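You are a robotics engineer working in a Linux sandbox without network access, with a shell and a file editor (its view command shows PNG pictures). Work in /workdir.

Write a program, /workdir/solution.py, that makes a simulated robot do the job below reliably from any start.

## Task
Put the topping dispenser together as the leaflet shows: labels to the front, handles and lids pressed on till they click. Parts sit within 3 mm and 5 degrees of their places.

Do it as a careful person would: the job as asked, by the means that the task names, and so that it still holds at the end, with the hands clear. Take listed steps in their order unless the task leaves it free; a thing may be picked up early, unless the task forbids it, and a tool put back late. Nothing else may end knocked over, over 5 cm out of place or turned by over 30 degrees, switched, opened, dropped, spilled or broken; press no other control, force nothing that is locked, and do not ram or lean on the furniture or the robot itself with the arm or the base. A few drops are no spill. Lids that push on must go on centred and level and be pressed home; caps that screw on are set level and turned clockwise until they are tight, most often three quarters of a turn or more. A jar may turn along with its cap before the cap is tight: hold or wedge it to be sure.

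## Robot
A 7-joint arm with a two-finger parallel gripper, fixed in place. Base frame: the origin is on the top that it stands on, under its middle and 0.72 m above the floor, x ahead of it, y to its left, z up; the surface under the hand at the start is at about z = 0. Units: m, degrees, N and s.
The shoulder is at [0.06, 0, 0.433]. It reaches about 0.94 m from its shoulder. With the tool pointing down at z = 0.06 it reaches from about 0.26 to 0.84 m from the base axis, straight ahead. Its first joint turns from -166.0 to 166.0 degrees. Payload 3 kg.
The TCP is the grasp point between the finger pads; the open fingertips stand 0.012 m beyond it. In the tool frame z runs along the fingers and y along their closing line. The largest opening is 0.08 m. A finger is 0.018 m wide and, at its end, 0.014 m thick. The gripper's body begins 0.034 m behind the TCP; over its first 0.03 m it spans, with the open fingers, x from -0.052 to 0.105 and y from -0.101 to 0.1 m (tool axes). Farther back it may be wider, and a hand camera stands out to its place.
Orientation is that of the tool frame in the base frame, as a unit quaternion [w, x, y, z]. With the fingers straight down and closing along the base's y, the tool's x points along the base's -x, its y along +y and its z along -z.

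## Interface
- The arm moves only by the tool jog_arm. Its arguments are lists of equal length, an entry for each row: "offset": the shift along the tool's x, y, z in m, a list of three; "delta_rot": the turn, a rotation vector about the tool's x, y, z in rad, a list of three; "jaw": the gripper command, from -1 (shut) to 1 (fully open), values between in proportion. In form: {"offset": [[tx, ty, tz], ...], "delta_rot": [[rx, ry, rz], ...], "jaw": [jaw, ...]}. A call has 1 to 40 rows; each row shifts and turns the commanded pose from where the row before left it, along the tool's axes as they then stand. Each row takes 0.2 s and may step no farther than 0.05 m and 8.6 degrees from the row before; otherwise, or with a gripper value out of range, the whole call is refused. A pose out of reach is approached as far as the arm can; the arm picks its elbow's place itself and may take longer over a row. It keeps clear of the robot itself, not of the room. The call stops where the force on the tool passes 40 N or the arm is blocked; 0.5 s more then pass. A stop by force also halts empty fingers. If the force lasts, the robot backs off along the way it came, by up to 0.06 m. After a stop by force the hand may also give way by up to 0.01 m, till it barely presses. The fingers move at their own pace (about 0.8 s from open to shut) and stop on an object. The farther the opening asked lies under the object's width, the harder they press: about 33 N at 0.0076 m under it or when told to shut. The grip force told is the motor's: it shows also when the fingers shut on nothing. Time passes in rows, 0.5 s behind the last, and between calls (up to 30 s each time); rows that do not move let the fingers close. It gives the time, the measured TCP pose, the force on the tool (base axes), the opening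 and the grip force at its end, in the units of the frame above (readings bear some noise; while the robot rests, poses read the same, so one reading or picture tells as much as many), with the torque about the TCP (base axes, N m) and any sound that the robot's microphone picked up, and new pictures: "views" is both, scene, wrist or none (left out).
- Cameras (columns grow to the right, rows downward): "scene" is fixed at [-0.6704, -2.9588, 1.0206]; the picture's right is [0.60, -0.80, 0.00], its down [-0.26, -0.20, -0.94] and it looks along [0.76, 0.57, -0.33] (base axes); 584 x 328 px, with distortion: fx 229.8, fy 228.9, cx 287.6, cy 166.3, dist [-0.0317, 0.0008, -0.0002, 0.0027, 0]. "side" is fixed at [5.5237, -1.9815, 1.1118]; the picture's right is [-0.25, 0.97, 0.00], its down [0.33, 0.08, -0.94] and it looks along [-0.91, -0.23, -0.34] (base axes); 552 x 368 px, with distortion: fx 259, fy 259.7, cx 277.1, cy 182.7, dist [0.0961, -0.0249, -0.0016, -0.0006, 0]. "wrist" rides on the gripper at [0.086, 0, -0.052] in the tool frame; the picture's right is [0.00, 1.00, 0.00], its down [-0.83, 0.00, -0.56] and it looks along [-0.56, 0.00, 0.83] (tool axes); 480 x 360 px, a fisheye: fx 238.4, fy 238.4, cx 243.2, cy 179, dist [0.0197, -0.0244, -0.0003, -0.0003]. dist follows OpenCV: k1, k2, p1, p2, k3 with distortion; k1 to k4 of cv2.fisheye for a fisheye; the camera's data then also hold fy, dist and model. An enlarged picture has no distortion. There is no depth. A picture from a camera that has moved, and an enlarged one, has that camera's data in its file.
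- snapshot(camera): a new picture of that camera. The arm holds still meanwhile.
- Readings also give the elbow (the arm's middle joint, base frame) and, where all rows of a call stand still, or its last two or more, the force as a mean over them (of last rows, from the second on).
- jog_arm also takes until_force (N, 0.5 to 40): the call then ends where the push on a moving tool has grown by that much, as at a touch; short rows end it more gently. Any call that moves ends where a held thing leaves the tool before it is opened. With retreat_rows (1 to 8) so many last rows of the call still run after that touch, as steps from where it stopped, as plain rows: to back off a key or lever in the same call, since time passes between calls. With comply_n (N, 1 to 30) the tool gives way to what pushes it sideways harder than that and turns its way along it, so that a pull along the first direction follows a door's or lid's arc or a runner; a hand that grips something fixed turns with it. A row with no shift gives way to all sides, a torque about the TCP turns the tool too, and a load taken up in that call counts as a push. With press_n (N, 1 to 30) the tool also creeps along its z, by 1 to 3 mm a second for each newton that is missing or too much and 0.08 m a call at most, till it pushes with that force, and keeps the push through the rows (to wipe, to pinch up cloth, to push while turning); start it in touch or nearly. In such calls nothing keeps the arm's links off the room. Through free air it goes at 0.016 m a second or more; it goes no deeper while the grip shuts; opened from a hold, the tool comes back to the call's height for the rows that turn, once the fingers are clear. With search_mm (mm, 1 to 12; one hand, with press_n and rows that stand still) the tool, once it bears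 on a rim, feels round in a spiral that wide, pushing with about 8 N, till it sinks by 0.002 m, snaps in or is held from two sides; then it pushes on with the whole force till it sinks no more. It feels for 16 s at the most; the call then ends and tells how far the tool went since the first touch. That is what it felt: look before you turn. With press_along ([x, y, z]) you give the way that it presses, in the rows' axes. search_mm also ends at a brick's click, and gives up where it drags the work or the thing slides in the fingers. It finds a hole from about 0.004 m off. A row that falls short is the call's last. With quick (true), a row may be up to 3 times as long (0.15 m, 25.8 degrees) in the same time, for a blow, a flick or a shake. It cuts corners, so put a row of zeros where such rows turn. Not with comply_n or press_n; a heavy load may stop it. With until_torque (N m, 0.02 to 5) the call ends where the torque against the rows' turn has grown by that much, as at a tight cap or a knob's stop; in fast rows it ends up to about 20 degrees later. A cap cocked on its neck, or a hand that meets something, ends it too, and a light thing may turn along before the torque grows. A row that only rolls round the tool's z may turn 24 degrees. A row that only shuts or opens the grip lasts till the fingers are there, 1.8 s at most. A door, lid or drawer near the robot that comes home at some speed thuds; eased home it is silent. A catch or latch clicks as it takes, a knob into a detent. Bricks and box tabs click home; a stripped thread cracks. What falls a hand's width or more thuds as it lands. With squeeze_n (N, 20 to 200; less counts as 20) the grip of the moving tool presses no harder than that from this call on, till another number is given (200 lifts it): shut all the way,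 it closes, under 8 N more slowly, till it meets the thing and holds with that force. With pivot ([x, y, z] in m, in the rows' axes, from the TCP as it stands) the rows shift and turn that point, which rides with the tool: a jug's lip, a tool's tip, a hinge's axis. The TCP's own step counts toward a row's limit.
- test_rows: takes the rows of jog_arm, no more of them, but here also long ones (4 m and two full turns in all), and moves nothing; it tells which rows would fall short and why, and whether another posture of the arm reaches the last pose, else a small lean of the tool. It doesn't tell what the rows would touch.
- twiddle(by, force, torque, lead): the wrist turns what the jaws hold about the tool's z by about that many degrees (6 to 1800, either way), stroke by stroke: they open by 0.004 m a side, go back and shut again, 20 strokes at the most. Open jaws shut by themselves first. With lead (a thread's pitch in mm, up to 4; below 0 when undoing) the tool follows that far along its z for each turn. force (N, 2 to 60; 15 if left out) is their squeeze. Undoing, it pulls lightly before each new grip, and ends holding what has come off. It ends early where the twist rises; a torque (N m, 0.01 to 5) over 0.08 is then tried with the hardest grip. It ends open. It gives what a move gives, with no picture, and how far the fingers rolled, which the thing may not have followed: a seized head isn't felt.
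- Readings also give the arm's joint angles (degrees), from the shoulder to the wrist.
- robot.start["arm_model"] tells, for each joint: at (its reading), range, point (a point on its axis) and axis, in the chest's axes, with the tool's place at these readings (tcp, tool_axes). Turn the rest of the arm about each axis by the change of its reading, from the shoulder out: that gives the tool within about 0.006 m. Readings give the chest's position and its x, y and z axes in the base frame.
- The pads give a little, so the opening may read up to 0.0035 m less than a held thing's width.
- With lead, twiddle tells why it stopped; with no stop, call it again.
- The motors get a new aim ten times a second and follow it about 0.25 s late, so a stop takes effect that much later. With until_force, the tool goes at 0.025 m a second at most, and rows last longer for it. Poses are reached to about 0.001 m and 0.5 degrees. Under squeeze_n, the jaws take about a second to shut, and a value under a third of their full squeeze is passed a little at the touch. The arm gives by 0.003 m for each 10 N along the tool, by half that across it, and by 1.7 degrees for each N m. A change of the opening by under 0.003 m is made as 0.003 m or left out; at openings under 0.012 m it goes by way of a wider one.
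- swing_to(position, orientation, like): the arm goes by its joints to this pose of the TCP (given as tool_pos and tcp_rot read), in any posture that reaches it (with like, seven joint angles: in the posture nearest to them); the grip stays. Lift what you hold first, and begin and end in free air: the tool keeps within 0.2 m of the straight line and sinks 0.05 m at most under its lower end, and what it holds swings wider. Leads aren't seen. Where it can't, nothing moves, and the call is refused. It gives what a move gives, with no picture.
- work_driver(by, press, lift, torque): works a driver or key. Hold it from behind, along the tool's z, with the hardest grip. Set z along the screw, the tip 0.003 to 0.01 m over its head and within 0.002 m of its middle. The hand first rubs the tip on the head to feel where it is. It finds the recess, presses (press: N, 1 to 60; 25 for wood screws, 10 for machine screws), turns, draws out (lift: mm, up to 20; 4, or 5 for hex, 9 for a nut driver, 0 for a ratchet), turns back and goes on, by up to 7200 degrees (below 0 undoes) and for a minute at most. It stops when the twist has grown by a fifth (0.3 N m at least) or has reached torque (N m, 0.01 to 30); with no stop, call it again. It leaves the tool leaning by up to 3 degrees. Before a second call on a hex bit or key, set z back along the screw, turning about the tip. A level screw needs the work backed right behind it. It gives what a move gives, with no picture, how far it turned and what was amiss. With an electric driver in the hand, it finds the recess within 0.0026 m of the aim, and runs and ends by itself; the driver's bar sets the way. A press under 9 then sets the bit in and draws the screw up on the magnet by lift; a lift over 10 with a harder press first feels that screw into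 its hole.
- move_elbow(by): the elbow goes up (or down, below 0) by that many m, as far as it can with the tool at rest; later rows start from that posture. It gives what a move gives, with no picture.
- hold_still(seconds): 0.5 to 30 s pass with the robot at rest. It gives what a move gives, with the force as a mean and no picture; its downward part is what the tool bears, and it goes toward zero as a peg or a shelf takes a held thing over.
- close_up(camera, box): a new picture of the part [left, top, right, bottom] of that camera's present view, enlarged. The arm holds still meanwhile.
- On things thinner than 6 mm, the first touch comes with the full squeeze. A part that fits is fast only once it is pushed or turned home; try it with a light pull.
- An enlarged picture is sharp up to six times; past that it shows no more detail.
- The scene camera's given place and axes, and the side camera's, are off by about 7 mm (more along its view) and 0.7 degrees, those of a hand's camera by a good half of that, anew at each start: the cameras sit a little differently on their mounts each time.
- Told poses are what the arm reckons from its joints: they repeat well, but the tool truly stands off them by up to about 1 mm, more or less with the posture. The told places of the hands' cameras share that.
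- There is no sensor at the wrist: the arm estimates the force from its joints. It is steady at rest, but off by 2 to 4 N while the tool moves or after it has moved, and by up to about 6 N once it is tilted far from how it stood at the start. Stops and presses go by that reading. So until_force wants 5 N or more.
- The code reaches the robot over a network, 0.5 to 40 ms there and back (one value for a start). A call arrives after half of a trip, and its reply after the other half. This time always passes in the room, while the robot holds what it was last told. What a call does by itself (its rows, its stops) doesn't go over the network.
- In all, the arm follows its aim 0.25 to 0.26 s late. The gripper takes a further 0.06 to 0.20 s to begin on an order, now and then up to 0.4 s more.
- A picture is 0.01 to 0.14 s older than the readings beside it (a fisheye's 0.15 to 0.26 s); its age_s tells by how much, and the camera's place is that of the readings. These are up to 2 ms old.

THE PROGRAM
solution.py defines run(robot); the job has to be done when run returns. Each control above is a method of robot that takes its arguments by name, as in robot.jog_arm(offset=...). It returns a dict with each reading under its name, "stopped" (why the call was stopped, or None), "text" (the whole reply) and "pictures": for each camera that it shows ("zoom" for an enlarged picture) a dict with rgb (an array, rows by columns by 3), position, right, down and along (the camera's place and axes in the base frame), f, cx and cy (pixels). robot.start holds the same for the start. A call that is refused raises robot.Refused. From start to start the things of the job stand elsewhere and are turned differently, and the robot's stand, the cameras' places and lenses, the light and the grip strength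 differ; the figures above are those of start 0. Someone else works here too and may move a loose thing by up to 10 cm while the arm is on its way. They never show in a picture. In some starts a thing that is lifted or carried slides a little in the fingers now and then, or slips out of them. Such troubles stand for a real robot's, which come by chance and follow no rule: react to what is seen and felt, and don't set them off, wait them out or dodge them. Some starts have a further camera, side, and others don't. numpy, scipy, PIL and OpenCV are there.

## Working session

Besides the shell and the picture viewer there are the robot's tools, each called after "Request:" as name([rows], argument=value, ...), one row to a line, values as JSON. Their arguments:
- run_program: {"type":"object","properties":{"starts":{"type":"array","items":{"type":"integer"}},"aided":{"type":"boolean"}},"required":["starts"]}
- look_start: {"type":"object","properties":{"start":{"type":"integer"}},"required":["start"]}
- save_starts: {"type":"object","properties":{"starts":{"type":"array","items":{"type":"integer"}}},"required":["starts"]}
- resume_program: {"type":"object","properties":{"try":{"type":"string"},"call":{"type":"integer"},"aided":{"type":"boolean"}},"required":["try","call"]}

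Start 0 reads:
clock: 0.0
tool_pos: [0.4654, -0.1365, 0.3425]
tcp_rot: [0.0, 0.0, 1.0, 0.0]
wrist_force: [0.0, 0.0, 0.0]
wrist_torque: [0.0, 0.0, 0.0]
grip_width: 0.0799
gripper_force: 0.0
joint angles: [8.7, -14.9, -27.6, 147.5, -9.4, 46.1, -11.5]
elbow: [0.0559, -0.0391, 0.757]
chest position: [-0.0, -0.0001, 0.4329]
chest axes: [[1.0, -0.0002, 0.0], [0.0002, 1.0, 0.0], [0.0, 0.0, 1.0]]
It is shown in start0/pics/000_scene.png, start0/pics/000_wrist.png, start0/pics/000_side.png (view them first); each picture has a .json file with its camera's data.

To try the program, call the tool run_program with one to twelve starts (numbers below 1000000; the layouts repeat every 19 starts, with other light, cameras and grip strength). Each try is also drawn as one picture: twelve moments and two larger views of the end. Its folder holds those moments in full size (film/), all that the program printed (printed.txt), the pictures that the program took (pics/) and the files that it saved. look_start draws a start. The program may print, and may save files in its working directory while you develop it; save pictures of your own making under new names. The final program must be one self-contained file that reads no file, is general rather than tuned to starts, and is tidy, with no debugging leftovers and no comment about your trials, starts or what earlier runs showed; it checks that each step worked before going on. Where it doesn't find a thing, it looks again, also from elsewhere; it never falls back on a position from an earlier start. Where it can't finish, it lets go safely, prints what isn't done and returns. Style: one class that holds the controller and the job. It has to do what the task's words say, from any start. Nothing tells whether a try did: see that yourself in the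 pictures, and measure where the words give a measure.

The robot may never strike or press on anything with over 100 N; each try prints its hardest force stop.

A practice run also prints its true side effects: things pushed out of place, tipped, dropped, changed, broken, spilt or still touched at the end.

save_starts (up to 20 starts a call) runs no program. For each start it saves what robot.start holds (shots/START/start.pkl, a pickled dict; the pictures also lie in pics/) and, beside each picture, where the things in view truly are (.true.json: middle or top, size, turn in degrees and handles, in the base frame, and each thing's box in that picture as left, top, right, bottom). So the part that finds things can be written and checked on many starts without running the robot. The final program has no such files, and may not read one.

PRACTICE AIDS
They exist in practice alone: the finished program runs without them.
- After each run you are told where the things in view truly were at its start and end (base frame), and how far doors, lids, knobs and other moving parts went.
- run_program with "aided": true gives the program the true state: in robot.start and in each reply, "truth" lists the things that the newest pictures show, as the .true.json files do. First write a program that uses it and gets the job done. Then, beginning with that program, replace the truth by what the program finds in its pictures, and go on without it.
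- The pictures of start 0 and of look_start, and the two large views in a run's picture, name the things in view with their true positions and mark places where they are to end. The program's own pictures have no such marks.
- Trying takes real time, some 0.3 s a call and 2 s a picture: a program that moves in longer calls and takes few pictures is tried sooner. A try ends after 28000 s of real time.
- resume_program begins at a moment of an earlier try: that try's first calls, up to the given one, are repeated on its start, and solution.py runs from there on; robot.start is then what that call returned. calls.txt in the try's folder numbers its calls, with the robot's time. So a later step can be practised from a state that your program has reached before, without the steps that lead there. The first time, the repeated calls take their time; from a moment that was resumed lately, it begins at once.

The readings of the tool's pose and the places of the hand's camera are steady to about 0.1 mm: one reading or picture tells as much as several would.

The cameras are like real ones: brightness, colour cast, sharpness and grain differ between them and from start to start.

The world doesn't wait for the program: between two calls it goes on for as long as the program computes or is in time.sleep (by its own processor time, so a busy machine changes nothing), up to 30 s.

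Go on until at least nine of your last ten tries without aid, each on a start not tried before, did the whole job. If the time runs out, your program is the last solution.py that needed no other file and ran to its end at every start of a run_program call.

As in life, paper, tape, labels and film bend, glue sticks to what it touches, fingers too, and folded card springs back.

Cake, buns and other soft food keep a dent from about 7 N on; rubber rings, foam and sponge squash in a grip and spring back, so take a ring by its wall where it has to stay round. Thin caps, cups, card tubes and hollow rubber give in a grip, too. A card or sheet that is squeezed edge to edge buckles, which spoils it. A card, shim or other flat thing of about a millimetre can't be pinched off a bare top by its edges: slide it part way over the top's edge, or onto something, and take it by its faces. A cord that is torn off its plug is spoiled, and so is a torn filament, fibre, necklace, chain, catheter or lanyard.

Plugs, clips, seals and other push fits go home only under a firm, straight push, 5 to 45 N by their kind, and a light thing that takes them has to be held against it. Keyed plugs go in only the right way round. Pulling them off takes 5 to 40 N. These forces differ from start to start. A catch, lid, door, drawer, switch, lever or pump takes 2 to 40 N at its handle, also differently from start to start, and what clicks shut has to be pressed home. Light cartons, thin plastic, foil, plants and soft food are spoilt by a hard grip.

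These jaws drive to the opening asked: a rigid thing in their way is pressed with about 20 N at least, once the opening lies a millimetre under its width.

```bash
cd /workdir; ls -laR . | head -50; cat start0/pics/*.json
```

```text
.:
total 16
drwxr-xr-x  4 agent agent 4096 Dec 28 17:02 .
drwxr-xr-x 22 root  root  4096 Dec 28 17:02 ..
drwxr-xr-x  2 agent agent 4096 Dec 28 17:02 pics
drwxr-xr-x  3 agent agent 4096 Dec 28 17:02 start0

./pics:
total 8
drwxr-xr-x 2 agent agent 4096 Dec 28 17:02 .
drwxr-xr-x 4 agent agent 4096 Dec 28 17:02 ..

./start0:
total 12
drwxr-xr-x 3 agent agent 4096 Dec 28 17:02 .
drwxr-xr-x 4 agent agent 4096 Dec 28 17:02 ..
drwxr-xr-x 2 agent agent 4096 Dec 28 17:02 pics

./start0/pics:
total 924
drwxr-xr-x 2 agent agent   4096 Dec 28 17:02 .
drwxr-xr-x 3 agent agent   4096 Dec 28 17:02 ..
-rw-r--r-- 1 agent agent    278 Jan  1  1970 000_scene.json
-rw-r--r-- 1 agent agent 318130 Jan  1  1970 000_scene.png
-rw-r--r-- 1 agent agent    277 Jan  1  1970 000_side.json
-rw-r--r-- 1 agent agent 310829 Jan  1  1970 000_side.png
-rw-r--r-- 1 agent agent    272 Jan  1  1970 000_wrist.json
-rw-r--r-- 1 agent agent 292235 Jan  1  1970 000_wrist.png
{"position": [-0.6704, -2.9588, 1.0206], "right": [0.5982, -0.8013, 0.0], "down": [-0.2626, -0.196, -0.9448], "along": [0.7571, 0.5652, -0.3277], "f": 229.8, "cx": 287.6, "cy": 166.3, "fy": 228.9, "dist": [-0.0317, 0.0008, -0.0002, 0.0027, 0], "model": "radial", "age_s": 0.098}{"position": [5.5237, -1.9815, 1.1118], "right": [-0.2459, 0.9693, 0.0], "down": [0.3308, 0.0839, -0.94], "along": [-0.9111, -0.2312, -0.3413], "f": 259.0, "cx": 277.1, "cy": 182.7, "fy": 259.7, "dist": [0.0961, -0.0249, -0.0016, -0.0006, 0], "model": "radial", "age_s": 0.126}{"position": [0.3793, -0.1365, 0.3943], "right": [-0.0007, 1.0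, 0.0009], "down": [0.827, 0.0001, 0.5623], "along": [0.5623, 0.0011, -0.827], "f": 238.4, "cx": 243.2, "cy": 179.0, "fy": 238.4, "dist": [0.0197, -0.0244, -0.0003, -0.0003], "model": "fisheye", "age_s": 0.205}
```

View /workdir/start0/pics/000_scene.png

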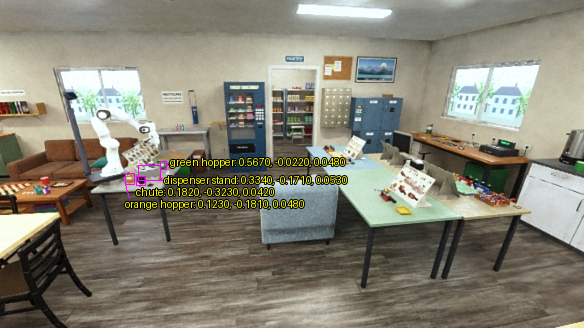

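View /workdir/start0/pics/000_wrist.png

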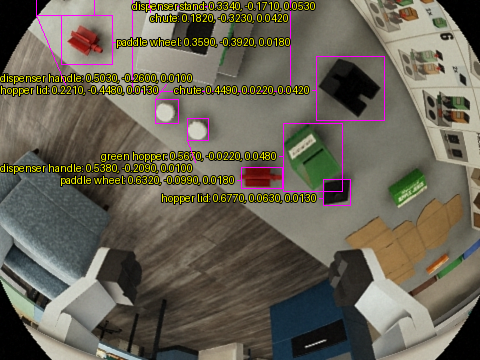

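View /workdir/start0/pics/000_side.png

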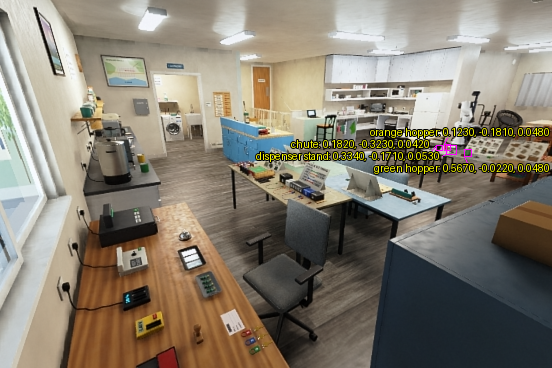

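Request:
save_starts(starts=[0,1,2,3,4,5,6,7,8,9,10,11,12,13,14,15,16,17,18])

```text
shots/0: start.pkl, pics/000_scene.true.json, pics/000_wrist.true.json, pics/000_side.true.json
shots/1: start.pkl, pics/000_scene.true.json, pics/000_wrist.true.json, pics/000_side.true.json
shots/2: start.pkl, pics/000_scene.true.json, pics/000_wrist.true.json, pics/000_side.true.json
shots/3: start.pkl, pics/000_scene.true.json, pics/000_wrist.true.json, pics/000_side.true.json
shots/4: start.pkl, pics/000_scene.true.json, pics/000_wrist.true.json, pics/000_side.true.json
shots/5: start.pkl, pics/000_scene.true.json, pics/000_wrist.true.json, pics/000_side.true.json
shots/6: start.pkl, pics/000_scene.true.json, pics/000_wrist.true.json, pics/000_side.true.json
shots/7: start.pkl, pics/000_scene.true.json, pics/000_wrist.true.json, pics/000_side.true.json
shots/8: start.pkl, pics/000_scene.true.json, pics/000_wrist.true.json, pics/000_side.true.json
shots/9: start.pkl, pics/000_scene.true.json, pics/000_wrist.true.json, pics/000_side.true.json
shots/10: start.pkl, pics/000_scene.true.json, pics/000_wrist.true.json, pics/000_side.true.json
shots/11: start.pkl, pics/000_scene.true.json, pics/000_wrist.true.json, pics/000_side.true.json
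shots/12: start.pkl, pics/000_scene.true.json, pics/000_wrist.true.json, pics/000_side.true.json
shots/13: start.pkl, pics/000_scene.true.json, pics/000_wrist.true.json, pics/000_side.true.json
shots/14: start.pkl, pics/000_scene.true.json, pics/000_wrist.true.json, pics/000_side.true.json
shots/15: start.pkl, pics/000_scene.true.json, pics/000_wrist.true.json, pics/000_side.true.json
shots/16: start.pkl, pics/000_scene.true.json, pics/000_wrist.true.json, pics/000_side.true.json
shots/17: start.pkl, pics/000_scene.true.json, pics/000_wrist.true.json, pics/000_side.true.json
shots/18: start.pkl, pics/000_scene.true.json, pics/000_wrist.true.json, pics/000_side.true.json
```

```bash
cd /workdir; nproc; free -g; python3 -V; python3 -c "import cv2, scipy, numpy; print(cv2.__version__, scipy.__version__, numpy.__version__)"; pip list 2>/dev/null | head -60; which gcc g++ cc
```

```text
2
               total        used        free      shared  buff/cache   available
Mem:               3           0           3           0           0           3
Swap:              0           0           0
Python 3.13.15
4.12.0 1.16.1 2.3.5which: no gcc in (/usr/local/sbin:/usr/local/bin:/usr/sbin:/usr/bin:/sbin:/bin)
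which: no g++ in (/usr/local/sbin:/usr/local/bin:/usr/sbin:/usr/bin:/sbin:/bin)
which: no cc in (/usr/local/sbin:/usr/local/bin:/usr/sbin:/usr/bin:/sbin:/bin)
```

```bash
cd /workdir; cat shots/0/pics/000_wrist.true.json; echo; cat shots/0/pics/000_scene.true.json; echo; python3 -c "
import pickle
d=pickle.load(open('shots/0/start.pkl','rb'))
for k,v in d.items():
    if k=='pictures':
        for c,p in v.items(): print(c,{a:(b if a!='rgb' else b.shape) for a,b in p.items()})
    else: print(k,v)
"; ls shots/0/pics
```

```text
{"time_s": 0.0, "things": [{"name": "dispenser stand", "centre": [0.334, -0.171, 0.053], "size": [0.21, 0.126, 0.105], "yaw": 163.0, "tilt": 0, "foot_top_z": [0.0, 0.105], "box": [132, -86, 290, 91]}, {"name": "chute", "centre": [0.182, -0.323, 0.042], "size": [0.056, 0.056, 0.084], "yaw": -76.0, "tilt": 0, "foot_top_z": [0.0, 0.084], "box": [69, -74, 146, -26]}, {"name": "paddle wheel", "centre": [0.359, -0.392, 0.018], "size": [0.04, 0.036, 0.078], "yaw": 141.0, "tilt": 90, "foot_top_z": [0.0, 0.036], "box": [61, 15, 112, 64]}, {"name": "green hopper", "centre": [0.567, -0.022, 0.048], "size": [0.056, 0.056, 0.095], "yaw": -47.0, "tilt": 0, "foot_top_z": [0.0, 0.095], "box": [283, 123, 342, 191]}, {"name": "chute", "centre": [0.449, 0.022, 0.042], "size": [0.056, 0.056, 0.084], "yaw": -31.0, "tilt": 0, "foot_top_z": [0.0, 0.084], "box": [316, 56, 384, 120]}, {"name": "paddle wheel", "centre": [0.632, -0.099, 0.018], "size": [0.04, 0.036, 0.078], "yaw": 178.0, "tilt": 90, "foot_top_z": [0.0, 0.036], "box": [241, 167, 282, 188]}, {"name": "orange hopper", "centre": [0.123, -0.181, 0.048], "size": [0.056, 0.056, 0.095], "yaw": -33.0, "tilt": 0, "foot_top_z": [0.0, 0.095]}, {"name": "dispenser handle", "centre": [0.503, -0.26, 0.01], "size": [0.032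, 0.032, 0.02], "yaw": 46.0, "tilt": 0, "foot_top_z": [0.0, 0.02], "box": [155, 99, 178, 123]}, {"name": "hopper lid", "centre": [0.221, -0.448, 0.013], "size": [0.056, 0.056, 0.026], "yaw": 50.0, "tilt": 0, "foot_top_z": [0.0, 0.026], "box": [36, -48, 94, 15]}, {"name": "dispenser handle", "centre": [0.538, -0.209, 0.01], "size": [0.032, 0.032, 0.02], "yaw": -93.0, "tilt": 0, "foot_top_z": [0.0, 0.02], "box": [187, 118, 208, 140]}, {"name": "hopper lid", "centre": [0.677, 0.063, 0.013], "size": [0.056, 0.056, 0.026], "yaw": 9.0, "tilt": 0, "foot_top_z": [0.0, 0.026], "box": [323, 179, 350, 205]}]}
{"time_s": 0.0, "things": [{"name": "dispenser stand", "centre": [0.334, -0.171, 0.053], "size": [0.21, 0.126, 0.105], "yaw": 163.0, "tilt": 0, "foot_top_z": [0.0, 0.105], "box": [138, 165, 160, 180]}, {"name": "chute", "centre": [0.182, -0.323, 0.042], "size": [0.056, 0.056, 0.084], "yaw": -76.0, "tilt": 0, "foot_top_z": [0.0, 0.084], "box": [136, 176, 145, 185]}, {"name": "paddle wheel", "centre": [0.359, -0.392, 0.018], "size": [0.04, 0.036, 0.078], "yaw": 141.0, "tilt": 90, "foot_top_z": [0.0, 0.036]}, {"name": "green hopper", "centre": [0.567, -0.022, 0.048], "size": [0.056, 0.056, 0.095], "yaw": -47.0, "tilt": 0, "foot_top_z": [0.0, 0.095], "box": [160, 161, 166, 169]}, {"name": "chute", "centre": [0.449, 0.022, 0.042], "size": [0.056, 0.056, 0.084], "yaw": -31.0, "tilt": 0, "foot_top_z": [0.0, 0.084]}, {"name": "paddle wheel", "centre": [0.632, -0.099, 0.018], "size": [0.04, 0.036, 0.078], "yaw": 178.0, "tilt": 90, "foot_top_z": [0.0, 0.036]}, {"name": "orange hopper", "centre": [0.123, -0.181, 0.048], "size": [0.056, 0.056, 0.095], "yaw": -33.0, "tilt": 0, "foot_top_z": [0.0, 0.095], "box": [125, 173, 134, 184]}, {"name": "dispenser handle", "centre": [0.503, -0.26, 0.01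], "size": [0.032, 0.032, 0.02], "yaw": 46.0, "tilt": 0, "foot_top_z": [0.0, 0.02]}, {"name": "hopper lid", "centre": [0.221, -0.448, 0.013], "size": [0.056, 0.056, 0.026], "yaw": 50.0, "tilt": 0, "foot_top_z": [0.0, 0.026]}, {"name": "dispenser handle", "centre": [0.538, -0.209, 0.01], "size": [0.032, 0.032, 0.02], "yaw": -93.0, "tilt": 0, "foot_top_z": [0.0, 0.02]}, {"name": "hopper lid", "centre": [0.677, 0.063, 0.013], "size": [0.056, 0.056, 0.026], "yaw": 9.0, "tilt": 0, "foot_top_z": [0.0, 0.026]}]}
stopped None
text clock: 0.0
tool_pos: [0.4654, -0.1365, 0.3425]
tcp_rot: [0.0, 0.0, 1.0, 0.0]
wrist_force: [0.0, 0.0, 0.0]
wrist_torque: [0.0, 0.0, 0.0]
grip_width: 0.0799
gripper_force: 0.0
joint angles: [8.7, -14.9, -27.6, 147.5, -9.4, 46.1, -11.5]
elbow: [0.0559, -0.0391, 0.757]
chest position: [-0.0, -0.0001, 0.4329]
chest axes: [[1.0, -0.0002, 0.0], [0.0002, 1.0, 0.0], [0.0, 0.0, 1.0]]
clock 0.0
tool_pos [0.4654, -0.1365, 0.3425]
tcp_rot [0.0, 0.0, 1.0, 0.0]
wrist_force [0.0, 0.0, 0.0]
wrist_torque [0.0, 0.0, 0.0]
grip_width 0.0799
gripper_force 0.0
joint angles [8.7, -14.9, -27.6, 147.5, -9.4, 46.1, -11.5]
elbow [0.0559, -0.0391, 0.757]
chest position [-0.0, -0.0001, 0.4329]
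chest axes [[1.0, -0.0002, 0.0], [0.0002, 1.0, 0.0], [0.0, 0.0, 1.0]]
scene {'position': array([-0.6704, -2.9588,  1.0206]), 'right': array([ 0.5982, -0.8013,  0.    ]), 'down': array([-0.2626, -0.196 , -0.9448]), 'along': array([ 0.7571,  0.5652, -0.3277]), 'f': 229.8, 'cx': 287.6, 'cy': 166.3, 'fy': 228.9, 'dist': array([-0.0317,  0.0008, -0.0002,  0.0027,  0.    ]), 'model': 'radial', 'age_s': 0.098, 'rgb': (328, 584, 3)}
wrist {'position': array([ 0.3793, -0.1365,  0.3943]), 'right': array([-7.e-04,  1.e+00,  9.e-04]), 'down': array([8.270e-01, 1.000e-04, 5.623e-01]), 'along': array([ 0.5623,  0.0011, -0.827 ]), 'f': 238.4, 'cx': 243.2, 'cy': 179.0, 'fy': 238.4, 'dist': array([ 0.0197, -0.0244, -0.0003, -0.0003]), 'model': 'fisheye', 'age_s': 0.205, 'rgb': (360, 480, 3)}
side {'position': array([ 5.5237, -1.9815,  1.1118]), 'right': array([-0.2459,  0.9693,  0.    ]), 'down': array([ 0.3308,  0.0839, -0.94  ]), 'along': array([-0.9111, -0.2312, -0.3413]), 'f': 259.0, 'cx': 277.1, 'cy': 182.7, 'fy': 259.7, 'dist': array([ 0.0961, -0.0249, -0.0016, -0.0006,  0.    ]), 'model': 'radial', 'age_s': 0.126, 'rgb': (368, 552, 3)}
arm_model {'at': [8.69, -14.86, -27.56, 147.54, -9.45, 46.11, -11.49], 'range': [[-164.0, 164.0], [-99.0, 99.0], [-164.0, 164.0], [6.0, 174.0], [-164.0, 164.0], [-33.0, 179.0], [-209.0, 119.0]], 'point': [[0.06, 0.0, 0.0], [0.06, 0.0, 0.0], [-0.0201, -0.0122, 0.3055], [0.0555, -0.0393, 0.3242], [0.3792, -0.1189, 0.1165], [0.3792, -0.1189, 0.1165], [0.4654, -0.1364, 0.0095]], 'axis': [[0.0, 0.0, 1.0], [-0.1511, 0.9885, 0.0], [-0.2535, -0.0387, 0.9665], [0.3082, 0.9439, 0.1187], [0.706, -0.1433, -0.6936], [0.1994, 0.9799, 0.0004], [-0.0003, 0.0005, -1.0]], 'slides': [False, False, False, False, False, False, False], 'tcp': [0.4654, -0.1363, -0.0905],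 'tool_axes': [[-1.0, 0.0002, 0.0003], [0.0002, 1.0, 0.0005], [-0.0003, 0.0005, -1.0]]}
000_scene.json
000_scene.png
000_scene.true.json
000_side.json
000_side.png
000_side.true.json
000_wrist.json
000_wrist.png
000_wrist.true.json
```

```bash
cd /workdir; cat > /tmp/m.py <<'E'
import json,pickle,numpy as np
from PIL import Image
for s in range(19):
    d=pickle.load(open(f'shots/{s}/start.pkl','rb'))
    print('==',s,d['tool_pos'],d['tcp_rot'],d['joint angles'],d['chest position'],list(d['pictures']), d['pictures']['wrist']['f'],d['pictures']['wrist']['rgb'].shape, d['pictures']['scene']['position'])
    seen=[]
    for c in ['wrist','scene','side']:
        try: t=json.load(open(f'shots/{s}/pics/000_{c}.true.json'))
        except: continue
        for th in t['things']:
            k=(th['name'],tuple(th['centre']))
            if k in seen: continue
            seen.append(k)
            print('  ',th['name'],th['centre'],th['size'],th['yaw'],th['tilt'],{a:b for a,b in th.items() if a not in('name','centre','size','yaw','tilt','box','foot_top_z')})
ims=[Image.open(f'shots/{s}/pics/000_wrist.png') for s in range(19)]
for k in range(2):
    W=Image.new('RGB',(480*4,360*3))
    for i,im in enumerate(ims[k*12:k*12+12]): W.paste(im,(480*(i%4),360*(i//4)))
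    W.save(f'/tmp/w{k}.png')
E
python3 /tmp/m.py
```

```text
== 0 [0.4654, -0.1365, 0.3425] [0.0, 0.0, 1.0, 0.0] [8.7, -14.9, -27.6, 147.5, -9.4, 46.1, -11.5] [-0.0, -0.0001, 0.4329] ['scene', 'wrist', 'side'] 238.4 (360, 480, 3) [-0.6704 -2.9588  1.0206]
   dispenser stand [0.334, -0.171, 0.053] [0.21, 0.126, 0.105] 163.0 0 {}
   chute [0.182, -0.323, 0.042] [0.056, 0.056, 0.084] -76.0 0 {}
   paddle wheel [0.359, -0.392, 0.018] [0.04, 0.036, 0.078] 141.0 90 {}
   green hopper [0.567, -0.022, 0.048] [0.056, 0.056, 0.095] -47.0 0 {}
   chute [0.449, 0.022, 0.042] [0.056, 0.056, 0.084] -31.0 0 {}
   paddle wheel [0.632, -0.099, 0.018] [0.04, 0.036, 0.078] 178.0 90 {}
   orange hopper [0.123, -0.181, 0.048] [0.056, 0.056, 0.095] -33.0 0 {}
   dispenser handle [0.503, -0.26, 0.01] [0.032, 0.032, 0.02] 46.0 0 {}
   hopper lid [0.221, -0.448, 0.013] [0.056, 0.056, 0.026] 50.0 0 {}
   dispenser handle [0.538, -0.209, 0.01] [0.032, 0.032, 0.02] -93.0 0 {}
   hopper lid [0.677, 0.063, 0.013] [0.056, 0.056, 0.026] 9.0 0 {}
== 1 [0.4379, -0.3443, 0.3121] [0.0, 0.0, 1.0, 0.0] [-40.6, 3.4, -1.7, 133.6, 0.2, 43.1, -42.5] [-0.0001, -0.0, 0.433] ['scene', 'wrist', 'side'] 238.4 (360, 480, 3) [ 0.7603 -4.6538  0.8282]
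   dispenser stand [0.273, -0.189, 0.053] [0.21, 0.126, 0.105] 138.0 0 {}
   chute [0.376, -0.079, 0.042] [0.056, 0.056, 0.084] -3.0 0 {}
   paddle wheel [0.305, -0.395, 0.018] [0.04, 0.036, 0.078] 88.0 90 {}
   green hopper [0.519, -0.067, 0.048] [0.056, 0.056, 0.095] 102.0 0 {}
   chute [0.444, -0.023, 0.042] [0.056, 0.056, 0.084] 133.0 0 {}
   paddle wheel [0.564, -0.146, 0.018] [0.04, 0.036, 0.078] 134.0 90 {}
   orange hopper [0.084, -0.263, 0.048] [0.056, 0.056, 0.095] -92.0 0 {}
   dispenser handle [0.467, -0.161, 0.01] [0.032, 0.032, 0.02] 125.0 0 {}
   hopper lid [0.212, -0.337, 0.013] [0.056, 0.056, 0.026] 60.0 0 {}
   dispenser handle [0.468, -0.251, 0.01] [0.032, 0.032, 0.02] 44.0 0 {}
   hopper lid [0.647, 0.069, 0.013] [0.056, 0.056, 0.026] 37.0 0 {}
== 2 [0.4752, 0.0979, 0.3759] [0.0, 0.0, 1.0, 0.0] [11.5, -16.8, 1.7, 145.6, 0.7, 51.2, 12.8] [-0.0, 0.0001, 0.4329] ['scene', 'wrist', 'side'] 238.4 (360, 480, 3) [ 1.382  -2.4027  0.9949]
   dispenser stand [0.335, 0.246, 0.053] [0.21, 0.126, 0.105] -64.0 0 {}
   chute [0.411, 0.069, 0.042] [0.056, 0.056, 0.084] 57.0 0 {}
   paddle wheel [0.531, 0.048, 0.018] [0.04, 0.036, 0.078] -180.0 90 {}
   green hopper [0.425, 0.497, 0.048] [0.056, 0.056, 0.095] 90.0 0 {}
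   chute [0.238, 0.442, 0.042] [0.056, 0.056, 0.084] -54.0 0 {}
   paddle wheel [0.528, 0.404, 0.018] [0.04, 0.036, 0.078] 170.0 90 {}
   orange hopper [0.275, 0.044, 0.048] [0.056, 0.056, 0.095] -25.0 0 {}
   dispenser handle [0.504, 0.149, 0.01] [0.032, 0.032, 0.02] 123.0 0 {}
   hopper lid [0.435, -0.029, 0.013] [0.056, 0.056, 0.026] 148.0 0 {}
   dispenser handle [0.5, 0.237, 0.01] [0.032, 0.032, 0.02] 36.0 0 {}
   hopper lid [0.504, 0.584, 0.013] [0.056, 0.056, 0.026] 150.0 0 {}
== 3 [0.2419, 0.3574, 0.3578] [0.0, 0.0, 1.0, 0.0] [61.8, -19.7, 1.2, 151.3, 0.5, 48.4, 62.6] [0.0, -0.0001, 0.433] ['scene', 'wrist', 'side'] 238.4 (360, 480, 3) [ 1.6174 -2.7306  1.3067]
   dispenser stand [0.376, 0.235, 0.053] [0.21, 0.126, 0.105] 115.0 0 {}
   chute [0.4, 0.057, 0.042] [0.056, 0.056, 0.084] 77.0 0 {}
   paddle wheel [0.532, 0.151, 0.018] [0.04, 0.036, 0.078] 157.0 90 {}
   green hopper [0.303, 0.438, 0.048] [0.056, 0.056, 0.095] -179.0 0 {}
   chute [0.426, 0.556, 0.042] [0.056, 0.056, 0.084] -94.0 0 {}
   paddle wheel [0.414, 0.425, 0.018] [0.04, 0.036, 0.078] -152.0 90 {}
   orange hopper [0.377, -0.032, 0.048] [0.056, 0.056, 0.095] -163.0 0 {}
   dispenser handle [0.52, 0.254, 0.01] [0.032, 0.032, 0.02] -21.0 0 {}
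   hopper lid [0.529, -0.044, 0.013] [0.056, 0.056, 0.026] 167.0 0 {}
   dispenser handle [0.515, 0.339, 0.01] [0.032, 0.032, 0.02] -126.0 0 {}
   hopper lid [0.492, 0.664, 0.013] [0.056, 0.056, 0.026] -31.0 0 {}
   leaflet [0.107, 0.475, 0.133] [0.42, 0.193, 0.265] 88.0 0 {}
== 4 [0.2174, 0.3797, 0.3675] [-0.001, 0.001, 1.0, -0.001] [65.7, -18.8, 1.7, 148.8, 0.8, 50.1, 67.0] [0.0001, 0.0001, 0.433] ['scene', 'wrist', 'side'] 238.4 (360, 480, 3) [1.1086 2.5456 1.4714]
   dispenser stand [0.373, 0.285, 0.053] [0.21, 0.126, 0.105] -99.0 0 {}
   chute [0.409, -0.041, 0.042] [0.056, 0.056, 0.084] 93.0 0 {}
   paddle wheel [0.536, 0.029, 0.018] [0.04, 0.036, 0.078] 144.0 90 {}
   green hopper [0.396, 0.496, 0.048] [0.056, 0.056, 0.095] -40.0 0 {}
   chute [0.537, 0.195, 0.042] [0.056, 0.056, 0.084] -174.0 0 {}
   paddle wheel [0.532, 0.429, 0.018] [0.04, 0.036, 0.078] -174.0 90 {}
   orange hopper [0.436, 0.05, 0.048] [0.056, 0.056, 0.095] 118.0 0 {}
   dispenser handle [0.427, 0.129, 0.01] [0.032, 0.032, 0.02] 86.0 0 {}
   hopper lid [0.487, 0.542, 0.013] [0.056, 0.056, 0.026] 101.0 0 {}
   leaflet [0.094, 0.463, 0.133] [0.42, 0.193, 0.265] 98.0 0 {}
== 5 [0.1463, 0.454, 0.33] [0.0, -0.001, 1.0, 0.0] [75.6, -6.2, 3.7, 142.2, 0.6, 44.0, 78.7] [-0.0001, 0.0001, 0.4327] ['scene', 'wrist', 'side'] 238.4 (360, 480, 3) [ 3.1093 -2.5882  1.4808]
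   dispenser stand [0.237, 0.355, 0.053] [0.21, 0.126, 0.105] 105.0 0 {}
   chute [0.293, -0.023, 0.042] [0.056, 0.056, 0.084] 29.0 0 {}
   paddle wheel [0.415, 0.097, 0.018] [0.04, 0.036, 0.078] 176.0 90 {}
   green hopper [0.283, 0.566, 0.048] [0.056, 0.056, 0.095] -11.0 0 {}
   chute [0.398, 0.644, 0.042] [0.056, 0.056, 0.084] -77.0 0 {}
   paddle wheel [0.403, 0.404, 0.018] [0.04, 0.036, 0.078] -160.0 90 {}
   orange hopper [0.329, 0.164, 0.048] [0.056, 0.056, 0.095] -35.0 0 {}
   dispenser handle [0.439, 0.251, 0.01] [0.032, 0.032, 0.02] -84.0 0 {}
   hopper lid [0.401, -0.047, 0.013] [0.056, 0.056, 0.026] 133.0 0 {}
   dispenser handle [0.387, 0.29, 0.01] [0.032, 0.032, 0.02] 104.0 0 {}
   hopper lid [0.41, 0.543, 0.013] [0.056, 0.056, 0.026] 95.0 0 {}
   leaflet [-0.028, 0.485, 0.133] [0.42, 0.193, 0.265] 99.0 0 {}
   apple juice pack [0.195, 0.745, 0.016] [0.088, 0.047, 0.032] 174.0 0 {}
== 6 [0.4076, 0.1345, 0.3032] [-0.001, 0.0, 1.0, 0.0] [18.9, -18.0, 2.4, 159.4, 1.2, 38.7, 20.3] [-0.0, -0.0001, 0.4331] ['scene', 'wrist', 'side'] 238.4 (360, 480, 3) [ 0.1839 -4.2038  0.7482]
   dispenser stand [0.378, -0.001, 0.053] [0.21, 0.126, 0.105] -133.0 0 {}
   chute [0.254, -0.282, 0.042] [0.056, 0.056, 0.084] -74.0 0 {}
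   paddle wheel [0.389, -0.301, 0.018] [0.04, 0.036, 0.078] 99.0 90 {}
   green hopper [0.576, 0.063, 0.048] [0.056, 0.056, 0.095] 48.0 0 {}
   chute [0.454, -0.114, 0.042] [0.056, 0.056, 0.084] -105.0 0 {}
   paddle wheel [0.578, -0.044, 0.018] [0.04, 0.036, 0.078] 153.0 90 {}
   orange hopper [0.225, -0.107, 0.048] [0.056, 0.056, 0.095] -105.0 0 {}
   dispenser handle [0.475, -0.247, 0.01] [0.032, 0.032, 0.02] 27.0 0 {}
   hopper lid [0.33, -0.378, 0.013] [0.056, 0.056, 0.026] 31.0 0 {}
   dispenser handle [0.536, -0.184, 0.01] [0.032, 0.032, 0.02] -114.0 0 {}
   hopper lid [0.793, 0.062, 0.013] [0.056, 0.056, 0.026] 61.0 0 {}
   leaflet [0.369, 0.307, 0.133] [0.42, 0.193, 0.265] 53.0 0 {}
== 7 [0.5125, 0.1285, 0.3164] [-0.001, 0.0, 1.0, 0.0] [14.9, -3.3, 0.9, 141.2, 0.1, 42.2, 15.8] [-0.0, 0.0001, 0.433] ['scene', 'wrist', 'side'] 238.4 (360, 480, 3) [ 1.1959 -2.1611  1.3178]
   dispenser stand [0.264, 0.259, 0.053] [0.21, 0.126, 0.105] -102.0 0 {}
   chute [0.46, 0.236, 0.042] [0.056, 0.056, 0.084] -174.0 0 {}
   paddle wheel [0.455, 0.043, 0.018] [0.04, 0.036, 0.078] -162.0 90 {}
   green hopper [0.239, 0.535, 0.048] [0.056, 0.056, 0.095] 69.0 0 {}
   chute [0.354, 0.442, 0.042] [0.056, 0.056, 0.084] 162.0 0 {}
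   paddle wheel [0.495, 0.489, 0.018] [0.04, 0.036, 0.078] -161.0 90 {}
   orange hopper [0.34, 0.018, 0.048] [0.056, 0.056, 0.095] -152.0 0 {}
   dispenser handle [0.385, 0.17, 0.01] [0.032, 0.032, 0.02] 97.0 0 {}
   hopper lid [0.472, -0.058, 0.013] [0.056, 0.056, 0.026] 70.0 0 {}
   dispenser handle [0.49, 0.326, 0.01] [0.032, 0.032, 0.02] 95.0 0 {}
   hopper lid [0.446, 0.591, 0.013] [0.056, 0.056, 0.026] 95.0 0 {}
== 8 [0.1511, 0.5007, 0.3844] [0.0, 0.0, 1.0, 0.0] [78.1, -3.5, 1.6, 130.0, 0.1, 53.5, 79.6] [-0.0002, -0.0, 0.433] ['scene', 'wrist', 'side'] 238.4 (360, 480, 3) [ 1.8031 -2.6318  0.8321]
   dispenser stand [0.309, 0.514, 0.053] [0.21, 0.126, 0.105] 1.0 0 {}
   chute [0.312, 0.179, 0.042] [0.056, 0.056, 0.084] 109.0 0 {}
   paddle wheel [0.497, 0.053, 0.018] [0.04, 0.036, 0.078] 176.0 90 {}
   green hopper [0.465, 0.576, 0.048] [0.056, 0.056, 0.095] 1.0 0 {}
   chute [0.339, 0.365, 0.042] [0.056, 0.056, 0.084] 125.0 0 {}
   paddle wheel [0.468, 0.363, 0.018] [0.04, 0.036, 0.078] -146.0 90 {}
   orange hopper [0.37, 0.064, 0.048] [0.056, 0.056, 0.095] 43.0 0 {}
   dispenser handle [0.42, 0.15, 0.01] [0.032, 0.032, 0.02] 82.0 0 {}
   hopper lid [0.362, -0.037, 0.013] [0.056, 0.056, 0.026] -33.0 0 {}
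   dispenser handle [0.477, 0.167, 0.01] [0.032, 0.032, 0.02] 60.0 0 {}
   hopper lid [0.491, 0.5, 0.013] [0.056, 0.056, 0.026] 98.0 0 {}
   leaflet [0.061, 0.458, 0.133] [0.42, 0.193, 0.265] 93.0 0 {}
   apple juice pack [0.245, 0.695, 0.016] [0.088, 0.047, 0.032] 174.0 0 {}
== 9 [0.2436, 0.3385, 0.3263] [0.001, -0.001, 1.0, 0.0] [60.1, -19.0, 1.5, 156.1, 0.6, 42.8, 60.9] [0.0, 0.0001, 0.4331] ['scene', 'wrist', 'side'] 238.4 (360, 480, 3) [ 3.8087 -2.6117  0.9217]
   dispenser stand [0.29, 0.317, 0.053] [0.21, 0.126, 0.105] -82.0 0 {}
   chute [0.347, 0.064, 0.042] [0.056, 0.056, 0.084] -153.0 0 {}
   paddle wheel [0.479, 0.064, 0.018] [0.04, 0.036, 0.078] -161.0 90 {}
   green hopper [0.431, 0.418, 0.048] [0.056, 0.056, 0.095] 71.0 0 {}
   chute [0.432, 0.206, 0.042] [0.056, 0.056, 0.084] 73.0 0 {}
   paddle wheel [0.412, 0.557, 0.018] [0.04, 0.036, 0.078] -136.0 90 {}
   orange hopper [0.249, 0.139, 0.048] [0.056, 0.056, 0.095] -56.0 0 {}
   dispenser handle [0.529, 0.237, 0.01] [0.032, 0.032, 0.02] 109.0 0 {}
   hopper lid [0.53, -0.076, 0.013] [0.056, 0.056, 0.026] 103.0 0 {}
   dispenser handle [0.452, 0.32, 0.01] [0.032, 0.032, 0.02] 90.0 0 {}
   hopper lid [0.428, 0.662, 0.013] [0.056, 0.056, 0.026] 170.0 0 {}
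   leaflet [0.091, 0.451, 0.133] [0.42, 0.193, 0.265] 91.0 0 {}
== 10 [0.1377, 0.3593, 0.3381] [0.0, 0.0, 1.0, -0.001] [76.0, -23.8, 1.8, 158.3, 1.0, 45.6, 77.0] [-0.0001, -0.0, 0.4329] ['scene', 'wrist', 'side'] 238.4 (360, 480, 3) [ 2.5653 -2.6713  1.3498]
   dispenser stand [0.327, 0.21, 0.053] [0.21, 0.126, 0.105] 94.0 0 {}
   chute [0.394, 0.041, 0.042] [0.056, 0.056, 0.084] -118.0 0 {}
   paddle wheel [0.513, 0.047, 0.018] [0.04, 0.036, 0.078] 157.0 90 {}
   green hopper [0.282, 0.55, 0.048] [0.056, 0.056, 0.095] -178.0 0 {}
   chute [0.32, 0.404, 0.042] [0.056, 0.056, 0.084] -114.0 0 {}
   paddle wheel [0.509, 0.301, 0.018] [0.04, 0.036, 0.078] 154.0 90 {}
   orange hopper [0.343, -0.072, 0.048] [0.056, 0.056, 0.095] 144.0 0 {}
   dispenser handle [0.438, 0.208, 0.01] [0.032, 0.032, 0.02] -36.0 0 {}
   hopper lid [0.524, -0.088, 0.013] [0.056, 0.056, 0.026] 163.0 0 {}
   hopper lid [0.509, 0.554, 0.013] [0.056, 0.056, 0.026] -118.0 0 {}
   leaflet [0.097, 0.474, 0.133] [0.42, 0.193, 0.265] 102.0 0 {}
== 11 [0.4208, -0.0804, 0.3764] [0.0, -0.001, 1.0, 0.0] [-12.4, -27.6, -0.1, 155.1, -0.1, 52.6, -12.5] [-0.0001, 0.0001, 0.4331] ['scene', 'wrist', 'side'] 238.4 (360, 480, 3) [0.0134 1.07   1.4151]
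   dispenser stand [0.349, 0.332, 0.053] [0.21, 0.126, 0.105] 111.0 0 {}
   chute [0.375, -0.052, 0.042] [0.056, 0.056, 0.084] -44.0 0 {}
   paddle wheel [0.505, 0.085, 0.018] [0.04, 0.036, 0.078] -159.0 90 {}
   green hopper [0.284, 0.522, 0.048] [0.056, 0.056, 0.095] -163.0 0 {}
   chute [0.51, 0.302, 0.042] [0.056, 0.056, 0.084] 112.0 0 {}
   paddle wheel [0.395, 0.55, 0.018] [0.04, 0.036, 0.078] -153.0 90 {}
   orange hopper [0.263, 0.081, 0.048] [0.056, 0.056, 0.095] -86.0 0 {}
   dispenser handle [0.542, 0.183, 0.01] [0.032, 0.032, 0.02] 74.0 0 {}
   hopper lid [0.523, -0.029, 0.013] [0.056, 0.056, 0.026] -70.0 0 {}
   dispenser handle [0.489, 0.386, 0.01] [0.032, 0.032, 0.02] -78.0 0 {}
   hopper lid [0.479, 0.551, 0.013] [0.056, 0.056, 0.026] -94.0 0 {}
== 12 [0.2426, -0.3579, 0.3006] [0.0, 0.0, 1.0, 0.001] [-62.5, -12.5, -0.5, 154.4, -0.2, 38.1, -62.8] [-0.0001, 0.0, 0.433] ['scene', 'wrist', 'side'] 238.4 (360, 480, 3) [ 2.5395 -4.9227  0.8957]
   dispenser stand [0.454, -0.035, 0.053] [0.21, 0.126, 0.105] 128.0 0 {}
   chute [0.304, -0.074, 0.042] [0.056, 0.056, 0.084] -120.0 0 {}
   paddle wheel [0.395, -0.343, 0.018] [0.04, 0.036, 0.078] 111.0 90 {}
   green hopper [0.503, 0.105, 0.048] [0.056, 0.056, 0.095] -55.0 0 {}
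   chute [0.61, 0.052, 0.042] [0.056, 0.056, 0.084] 41.0 0 {}
   paddle wheel [0.659, -0.015, 0.018] [0.04, 0.036, 0.078] 151.0 90 {}
   orange hopper [0.309, -0.305, 0.048] [0.056, 0.056, 0.095] -137.0 0 {}
   dispenser handle [0.463, -0.206, 0.01] [0.032, 0.032, 0.02] 175.0 0 {}
   hopper lid [0.319, -0.418, 0.013] [0.056, 0.056, 0.026] 60.0 0 {}
   dispenser handle [0.588, -0.128, 0.01] [0.032, 0.032, 0.02] 123.0 0 {}
   hopper lid [0.768, 0.026, 0.013] [0.056, 0.056, 0.026] 71.0 0 {}
== 13 [0.48, 0.0703, 0.3156] [0.0, 0.0, 1.0, 0.0] [7.1, -10.5, 2.4, 149.5, 0.6, 41.0, 9.0] [-0.0001, -0.0001, 0.4329] ['scene', 'wrist', 'side'] 238.4 (360, 480, 3) [ 2.2006 -3.8703  1.2527]
   dispenser stand [0.292, 0.248, 0.053] [0.21, 0.126, 0.105] 91.0 0 {}
   chute [0.466, 0.25, 0.042] [0.056, 0.056, 0.084] 117.0 0 {}
   paddle wheel [0.456, 0.095, 0.018] [0.04, 0.036, 0.078] -164.0 90 {}
   green hopper [0.415, 0.666, 0.048] [0.056, 0.056, 0.095] 37.0 0 {}
   chute [0.286, 0.447, 0.042] [0.056, 0.056, 0.084] -144.0 0 {}
   paddle wheel [0.432, 0.44, 0.018] [0.04, 0.036, 0.078] -137.0 90 {}
   orange hopper [0.311, 0.029, 0.048] [0.056, 0.056, 0.095] -22.0 0 {}
   dispenser handle [0.383, 0.088, 0.01] [0.032, 0.032, 0.02] 101.0 0 {}
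   hopper lid [0.491, -0.02, 0.013] [0.056, 0.056, 0.026] 86.0 0 {}
   dispenser handle [0.393, 0.342, 0.01] [0.032, 0.032, 0.02] 110.0 0 {}
   hopper lid [0.417, 0.552, 0.013] [0.056, 0.056, 0.026] -43.0 0 {}
== 14 [0.4749, 0.0968, 0.3563] [-0.001, -0.001, 1.0, -0.001] [11.3, -14.9, 1.9, 147.1, 0.6, 48.0, 12.7] [-0.0001, 0.0001, 0.4331] ['scene', 'wrist', 'side'] 238.4 (360, 480, 3) [ 1.3449 -2.328   1.0647]
   dispenser stand [0.246, 0.254, 0.053] [0.21, 0.126, 0.105] 79.0 0 {}
   chute [0.347, 0.021, 0.042] [0.056, 0.056, 0.084] 69.0 0 {}
   paddle wheel [0.501, 0.04, 0.018] [0.04, 0.036, 0.078] 164.0 90 {}
   green hopper [0.377, 0.484, 0.048] [0.056, 0.056, 0.095] -94.0 0 {}
   chute [0.275, 0.428, 0.042] [0.056, 0.056, 0.084] -76.0 0 {}
   paddle wheel [0.479, 0.463, 0.018] [0.04, 0.036, 0.078] -173.0 90 {}
   orange hopper [0.394, 0.136, 0.048] [0.056, 0.056, 0.095] -80.0 0 {}
   dispenser handle [0.465, 0.186, 0.01] [0.032, 0.032, 0.02] -63.0 0 {}
   hopper lid [0.469, -0.073, 0.013] [0.056, 0.056, 0.026] -157.0 0 {}
   dispenser handle [0.366, 0.416, 0.01] [0.032, 0.032, 0.02] 166.0 0 {}
   hopper lid [0.393, 0.688, 0.013] [0.056, 0.056, 0.026] -147.0 0 {}
== 15 [0.4851, 0.0084, 0.3183] [0.0, 0.0, 1.0, 0.0] [0.3, -10.9, 0.9, 149.5, 0.3, 41.4, 0.9] [-0.0001, 0.0001, 0.433] ['scene', 'wrist', 'side'] 238.4 (360, 480, 3) [ 4.1735 -2.5184  0.9134]
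   dispenser stand [0.335, 0.208, 0.053] [0.21, 0.126, 0.105] 140.0 0 {}
   chute [0.376, 0.037, 0.042] [0.056, 0.056, 0.084] -153.0 0 {}
   paddle wheel [0.508, 0.001, 0.018] [0.04, 0.036, 0.078] -164.0 90 {}
   green hopper [0.416, 0.434, 0.048] [0.056, 0.056, 0.095] 110.0 0 {}
   chute [0.429, 0.545, 0.042] [0.056, 0.056, 0.084] -30.0 0 {}
   paddle wheel [0.509, 0.351, 0.018] [0.04, 0.036, 0.078] -158.0 90 {}
   orange hopper [0.529, 0.117, 0.048] [0.056, 0.056, 0.095] -106.0 0 {}
   dispenser handle [0.52, 0.19, 0.01] [0.032, 0.032, 0.02] 136.0 0 {}
   hopper lid [0.435, -0.11, 0.013] [0.056, 0.056, 0.026] 127.0 0 {}
   dispenser handle [0.494, 0.254, 0.01] [0.032, 0.032, 0.02] 88.0 0 {}
   hopper lid [0.535, 0.614, 0.013] [0.056, 0.056, 0.026] -13.0 0 {}
== 16 [0.558, 0.0166, 0.2899] [0.0, 0.0, 1.0, 0.0] [-19.6, 4.2, 21.4, 136.9, -2.4, 39.2, 3.6] [0.0, 0.0001, 0.433] ['scene', 'wrist', 'side'] 238.4 (360, 480, 3) [ 1.5443 -2.677   1.568 ]
   dispenser stand [0.276, 0.251, 0.053] [0.21, 0.126, 0.105] 178.0 0 {}
   chute [0.273, 0.03, 0.042] [0.056, 0.056, 0.084] -175.0 0 {}
   paddle wheel [0.464, 0.019, 0.018] [0.04, 0.036, 0.078] -159.0 90 {}
   green hopper [0.316, 0.382, 0.048] [0.056, 0.056, 0.095] -49.0 0 {}
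   chute [0.447, 0.629, 0.042] [0.056, 0.056, 0.084] -49.0 0 {}
   paddle wheel [0.444, 0.405, 0.018] [0.04, 0.036, 0.078] 179.0 90 {}
   orange hopper [0.341, 0.12, 0.048] [0.056, 0.056, 0.095] -143.0 0 {}
   dispenser handle [0.498, 0.155, 0.01] [0.032, 0.032, 0.02] 98.0 0 {}
   hopper lid [0.388, -0.082, 0.013] [0.056, 0.056, 0.026] 165.0 0 {}
   dispenser handle [0.474, 0.264, 0.01] [0.032, 0.032, 0.02] 42.0 0 {}
   hopper lid [0.487, 0.517, 0.013] [0.056, 0.056, 0.026] 92.0 0 {}
== 17 [0.4427, 0.0825, 0.3478] [0.0, -0.001, 1.0, 0.0] [11.4, -20.4, 0.8, 153.6, 0.4, 46.7, 11.8] [0.0, -0.0, 0.433] ['scene', 'wrist', 'side'] 238.4 (360, 480, 3) [ 2.2022 -3.0464  1.0121]
   dispenser stand [0.312, 0.263, 0.053] [0.21, 0.126, 0.105] 83.0 0 {}
   chute [0.35, 0.079, 0.042] [0.056, 0.056, 0.084] 120.0 0 {}
   paddle wheel [0.452, 0.05, 0.018] [0.04, 0.036, 0.078] 167.0 90 {}
   green hopper [0.373, 0.462, 0.048] [0.056, 0.056, 0.095] -159.0 0 {}
   chute [0.486, 0.665, 0.042] [0.056, 0.056, 0.084] -109.0 0 {}
   paddle wheel [0.448, 0.442, 0.018] [0.04, 0.036, 0.078] -176.0 90 {}
   orange hopper [0.301, -0.024, 0.048] [0.056, 0.056, 0.095] 88.0 0 {}
   dispenser handle [0.457, 0.189, 0.01] [0.032, 0.032, 0.02] 83.0 0 {}
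   hopper lid [0.529, -0.05, 0.013] [0.056, 0.056, 0.026] -141.0 0 {}
   dispenser handle [0.509, 0.382, 0.01] [0.032, 0.032, 0.02] 133.0 0 {}
   hopper lid [0.456, 0.564, 0.013] [0.056, 0.056, 0.026] 102.0 0 {}
== 18 [0.1168, 0.3743, 0.3515] [0.0, -0.001, 1.0, 0.0] [78.3, -23.2, 3.2, 155.5, 1.7, 47.7, 80.1] [0.0, -0.0001, 0.4332] ['scene', 'wrist', 'side'] 238.4 (360, 480, 3) [ 2.6637 -2.6758  1.2164]
   dispenser stand [0.28, 0.225, 0.053] [0.21, 0.126, 0.105] -33.0 0 {}
   chute [0.352, -0.049, 0.042] [0.056, 0.056, 0.084] -95.0 0 {}
   paddle wheel [0.43, 0.018, 0.018] [0.04, 0.036, 0.078] 171.0 90 {}
   green hopper [0.388, 0.638, 0.048] [0.056, 0.056, 0.095] -77.0 0 {}
   chute [0.279, 0.403, 0.042] [0.056, 0.056, 0.084] 132.0 0 {}
   paddle wheel [0.376, 0.438, 0.018] [0.04, 0.036, 0.078] 163.0 90 {}
   orange hopper [0.292, 0.035, 0.048] [0.056, 0.056, 0.095] 68.0 0 {}
   hopper lid [0.457, -0.071, 0.013] [0.056, 0.056, 0.026] -80.0 0 {}
   dispenser handle [0.483, 0.376, 0.01] [0.032, 0.032, 0.02] -88.0 0 {}
   hopper lid [0.404, 0.555, 0.013] [0.056, 0.056, 0.026] 92.0 0 {}
   leaflet [0.044, 0.453, 0.133] [0.42, 0.193, 0.265] 90.0 0 {}
```

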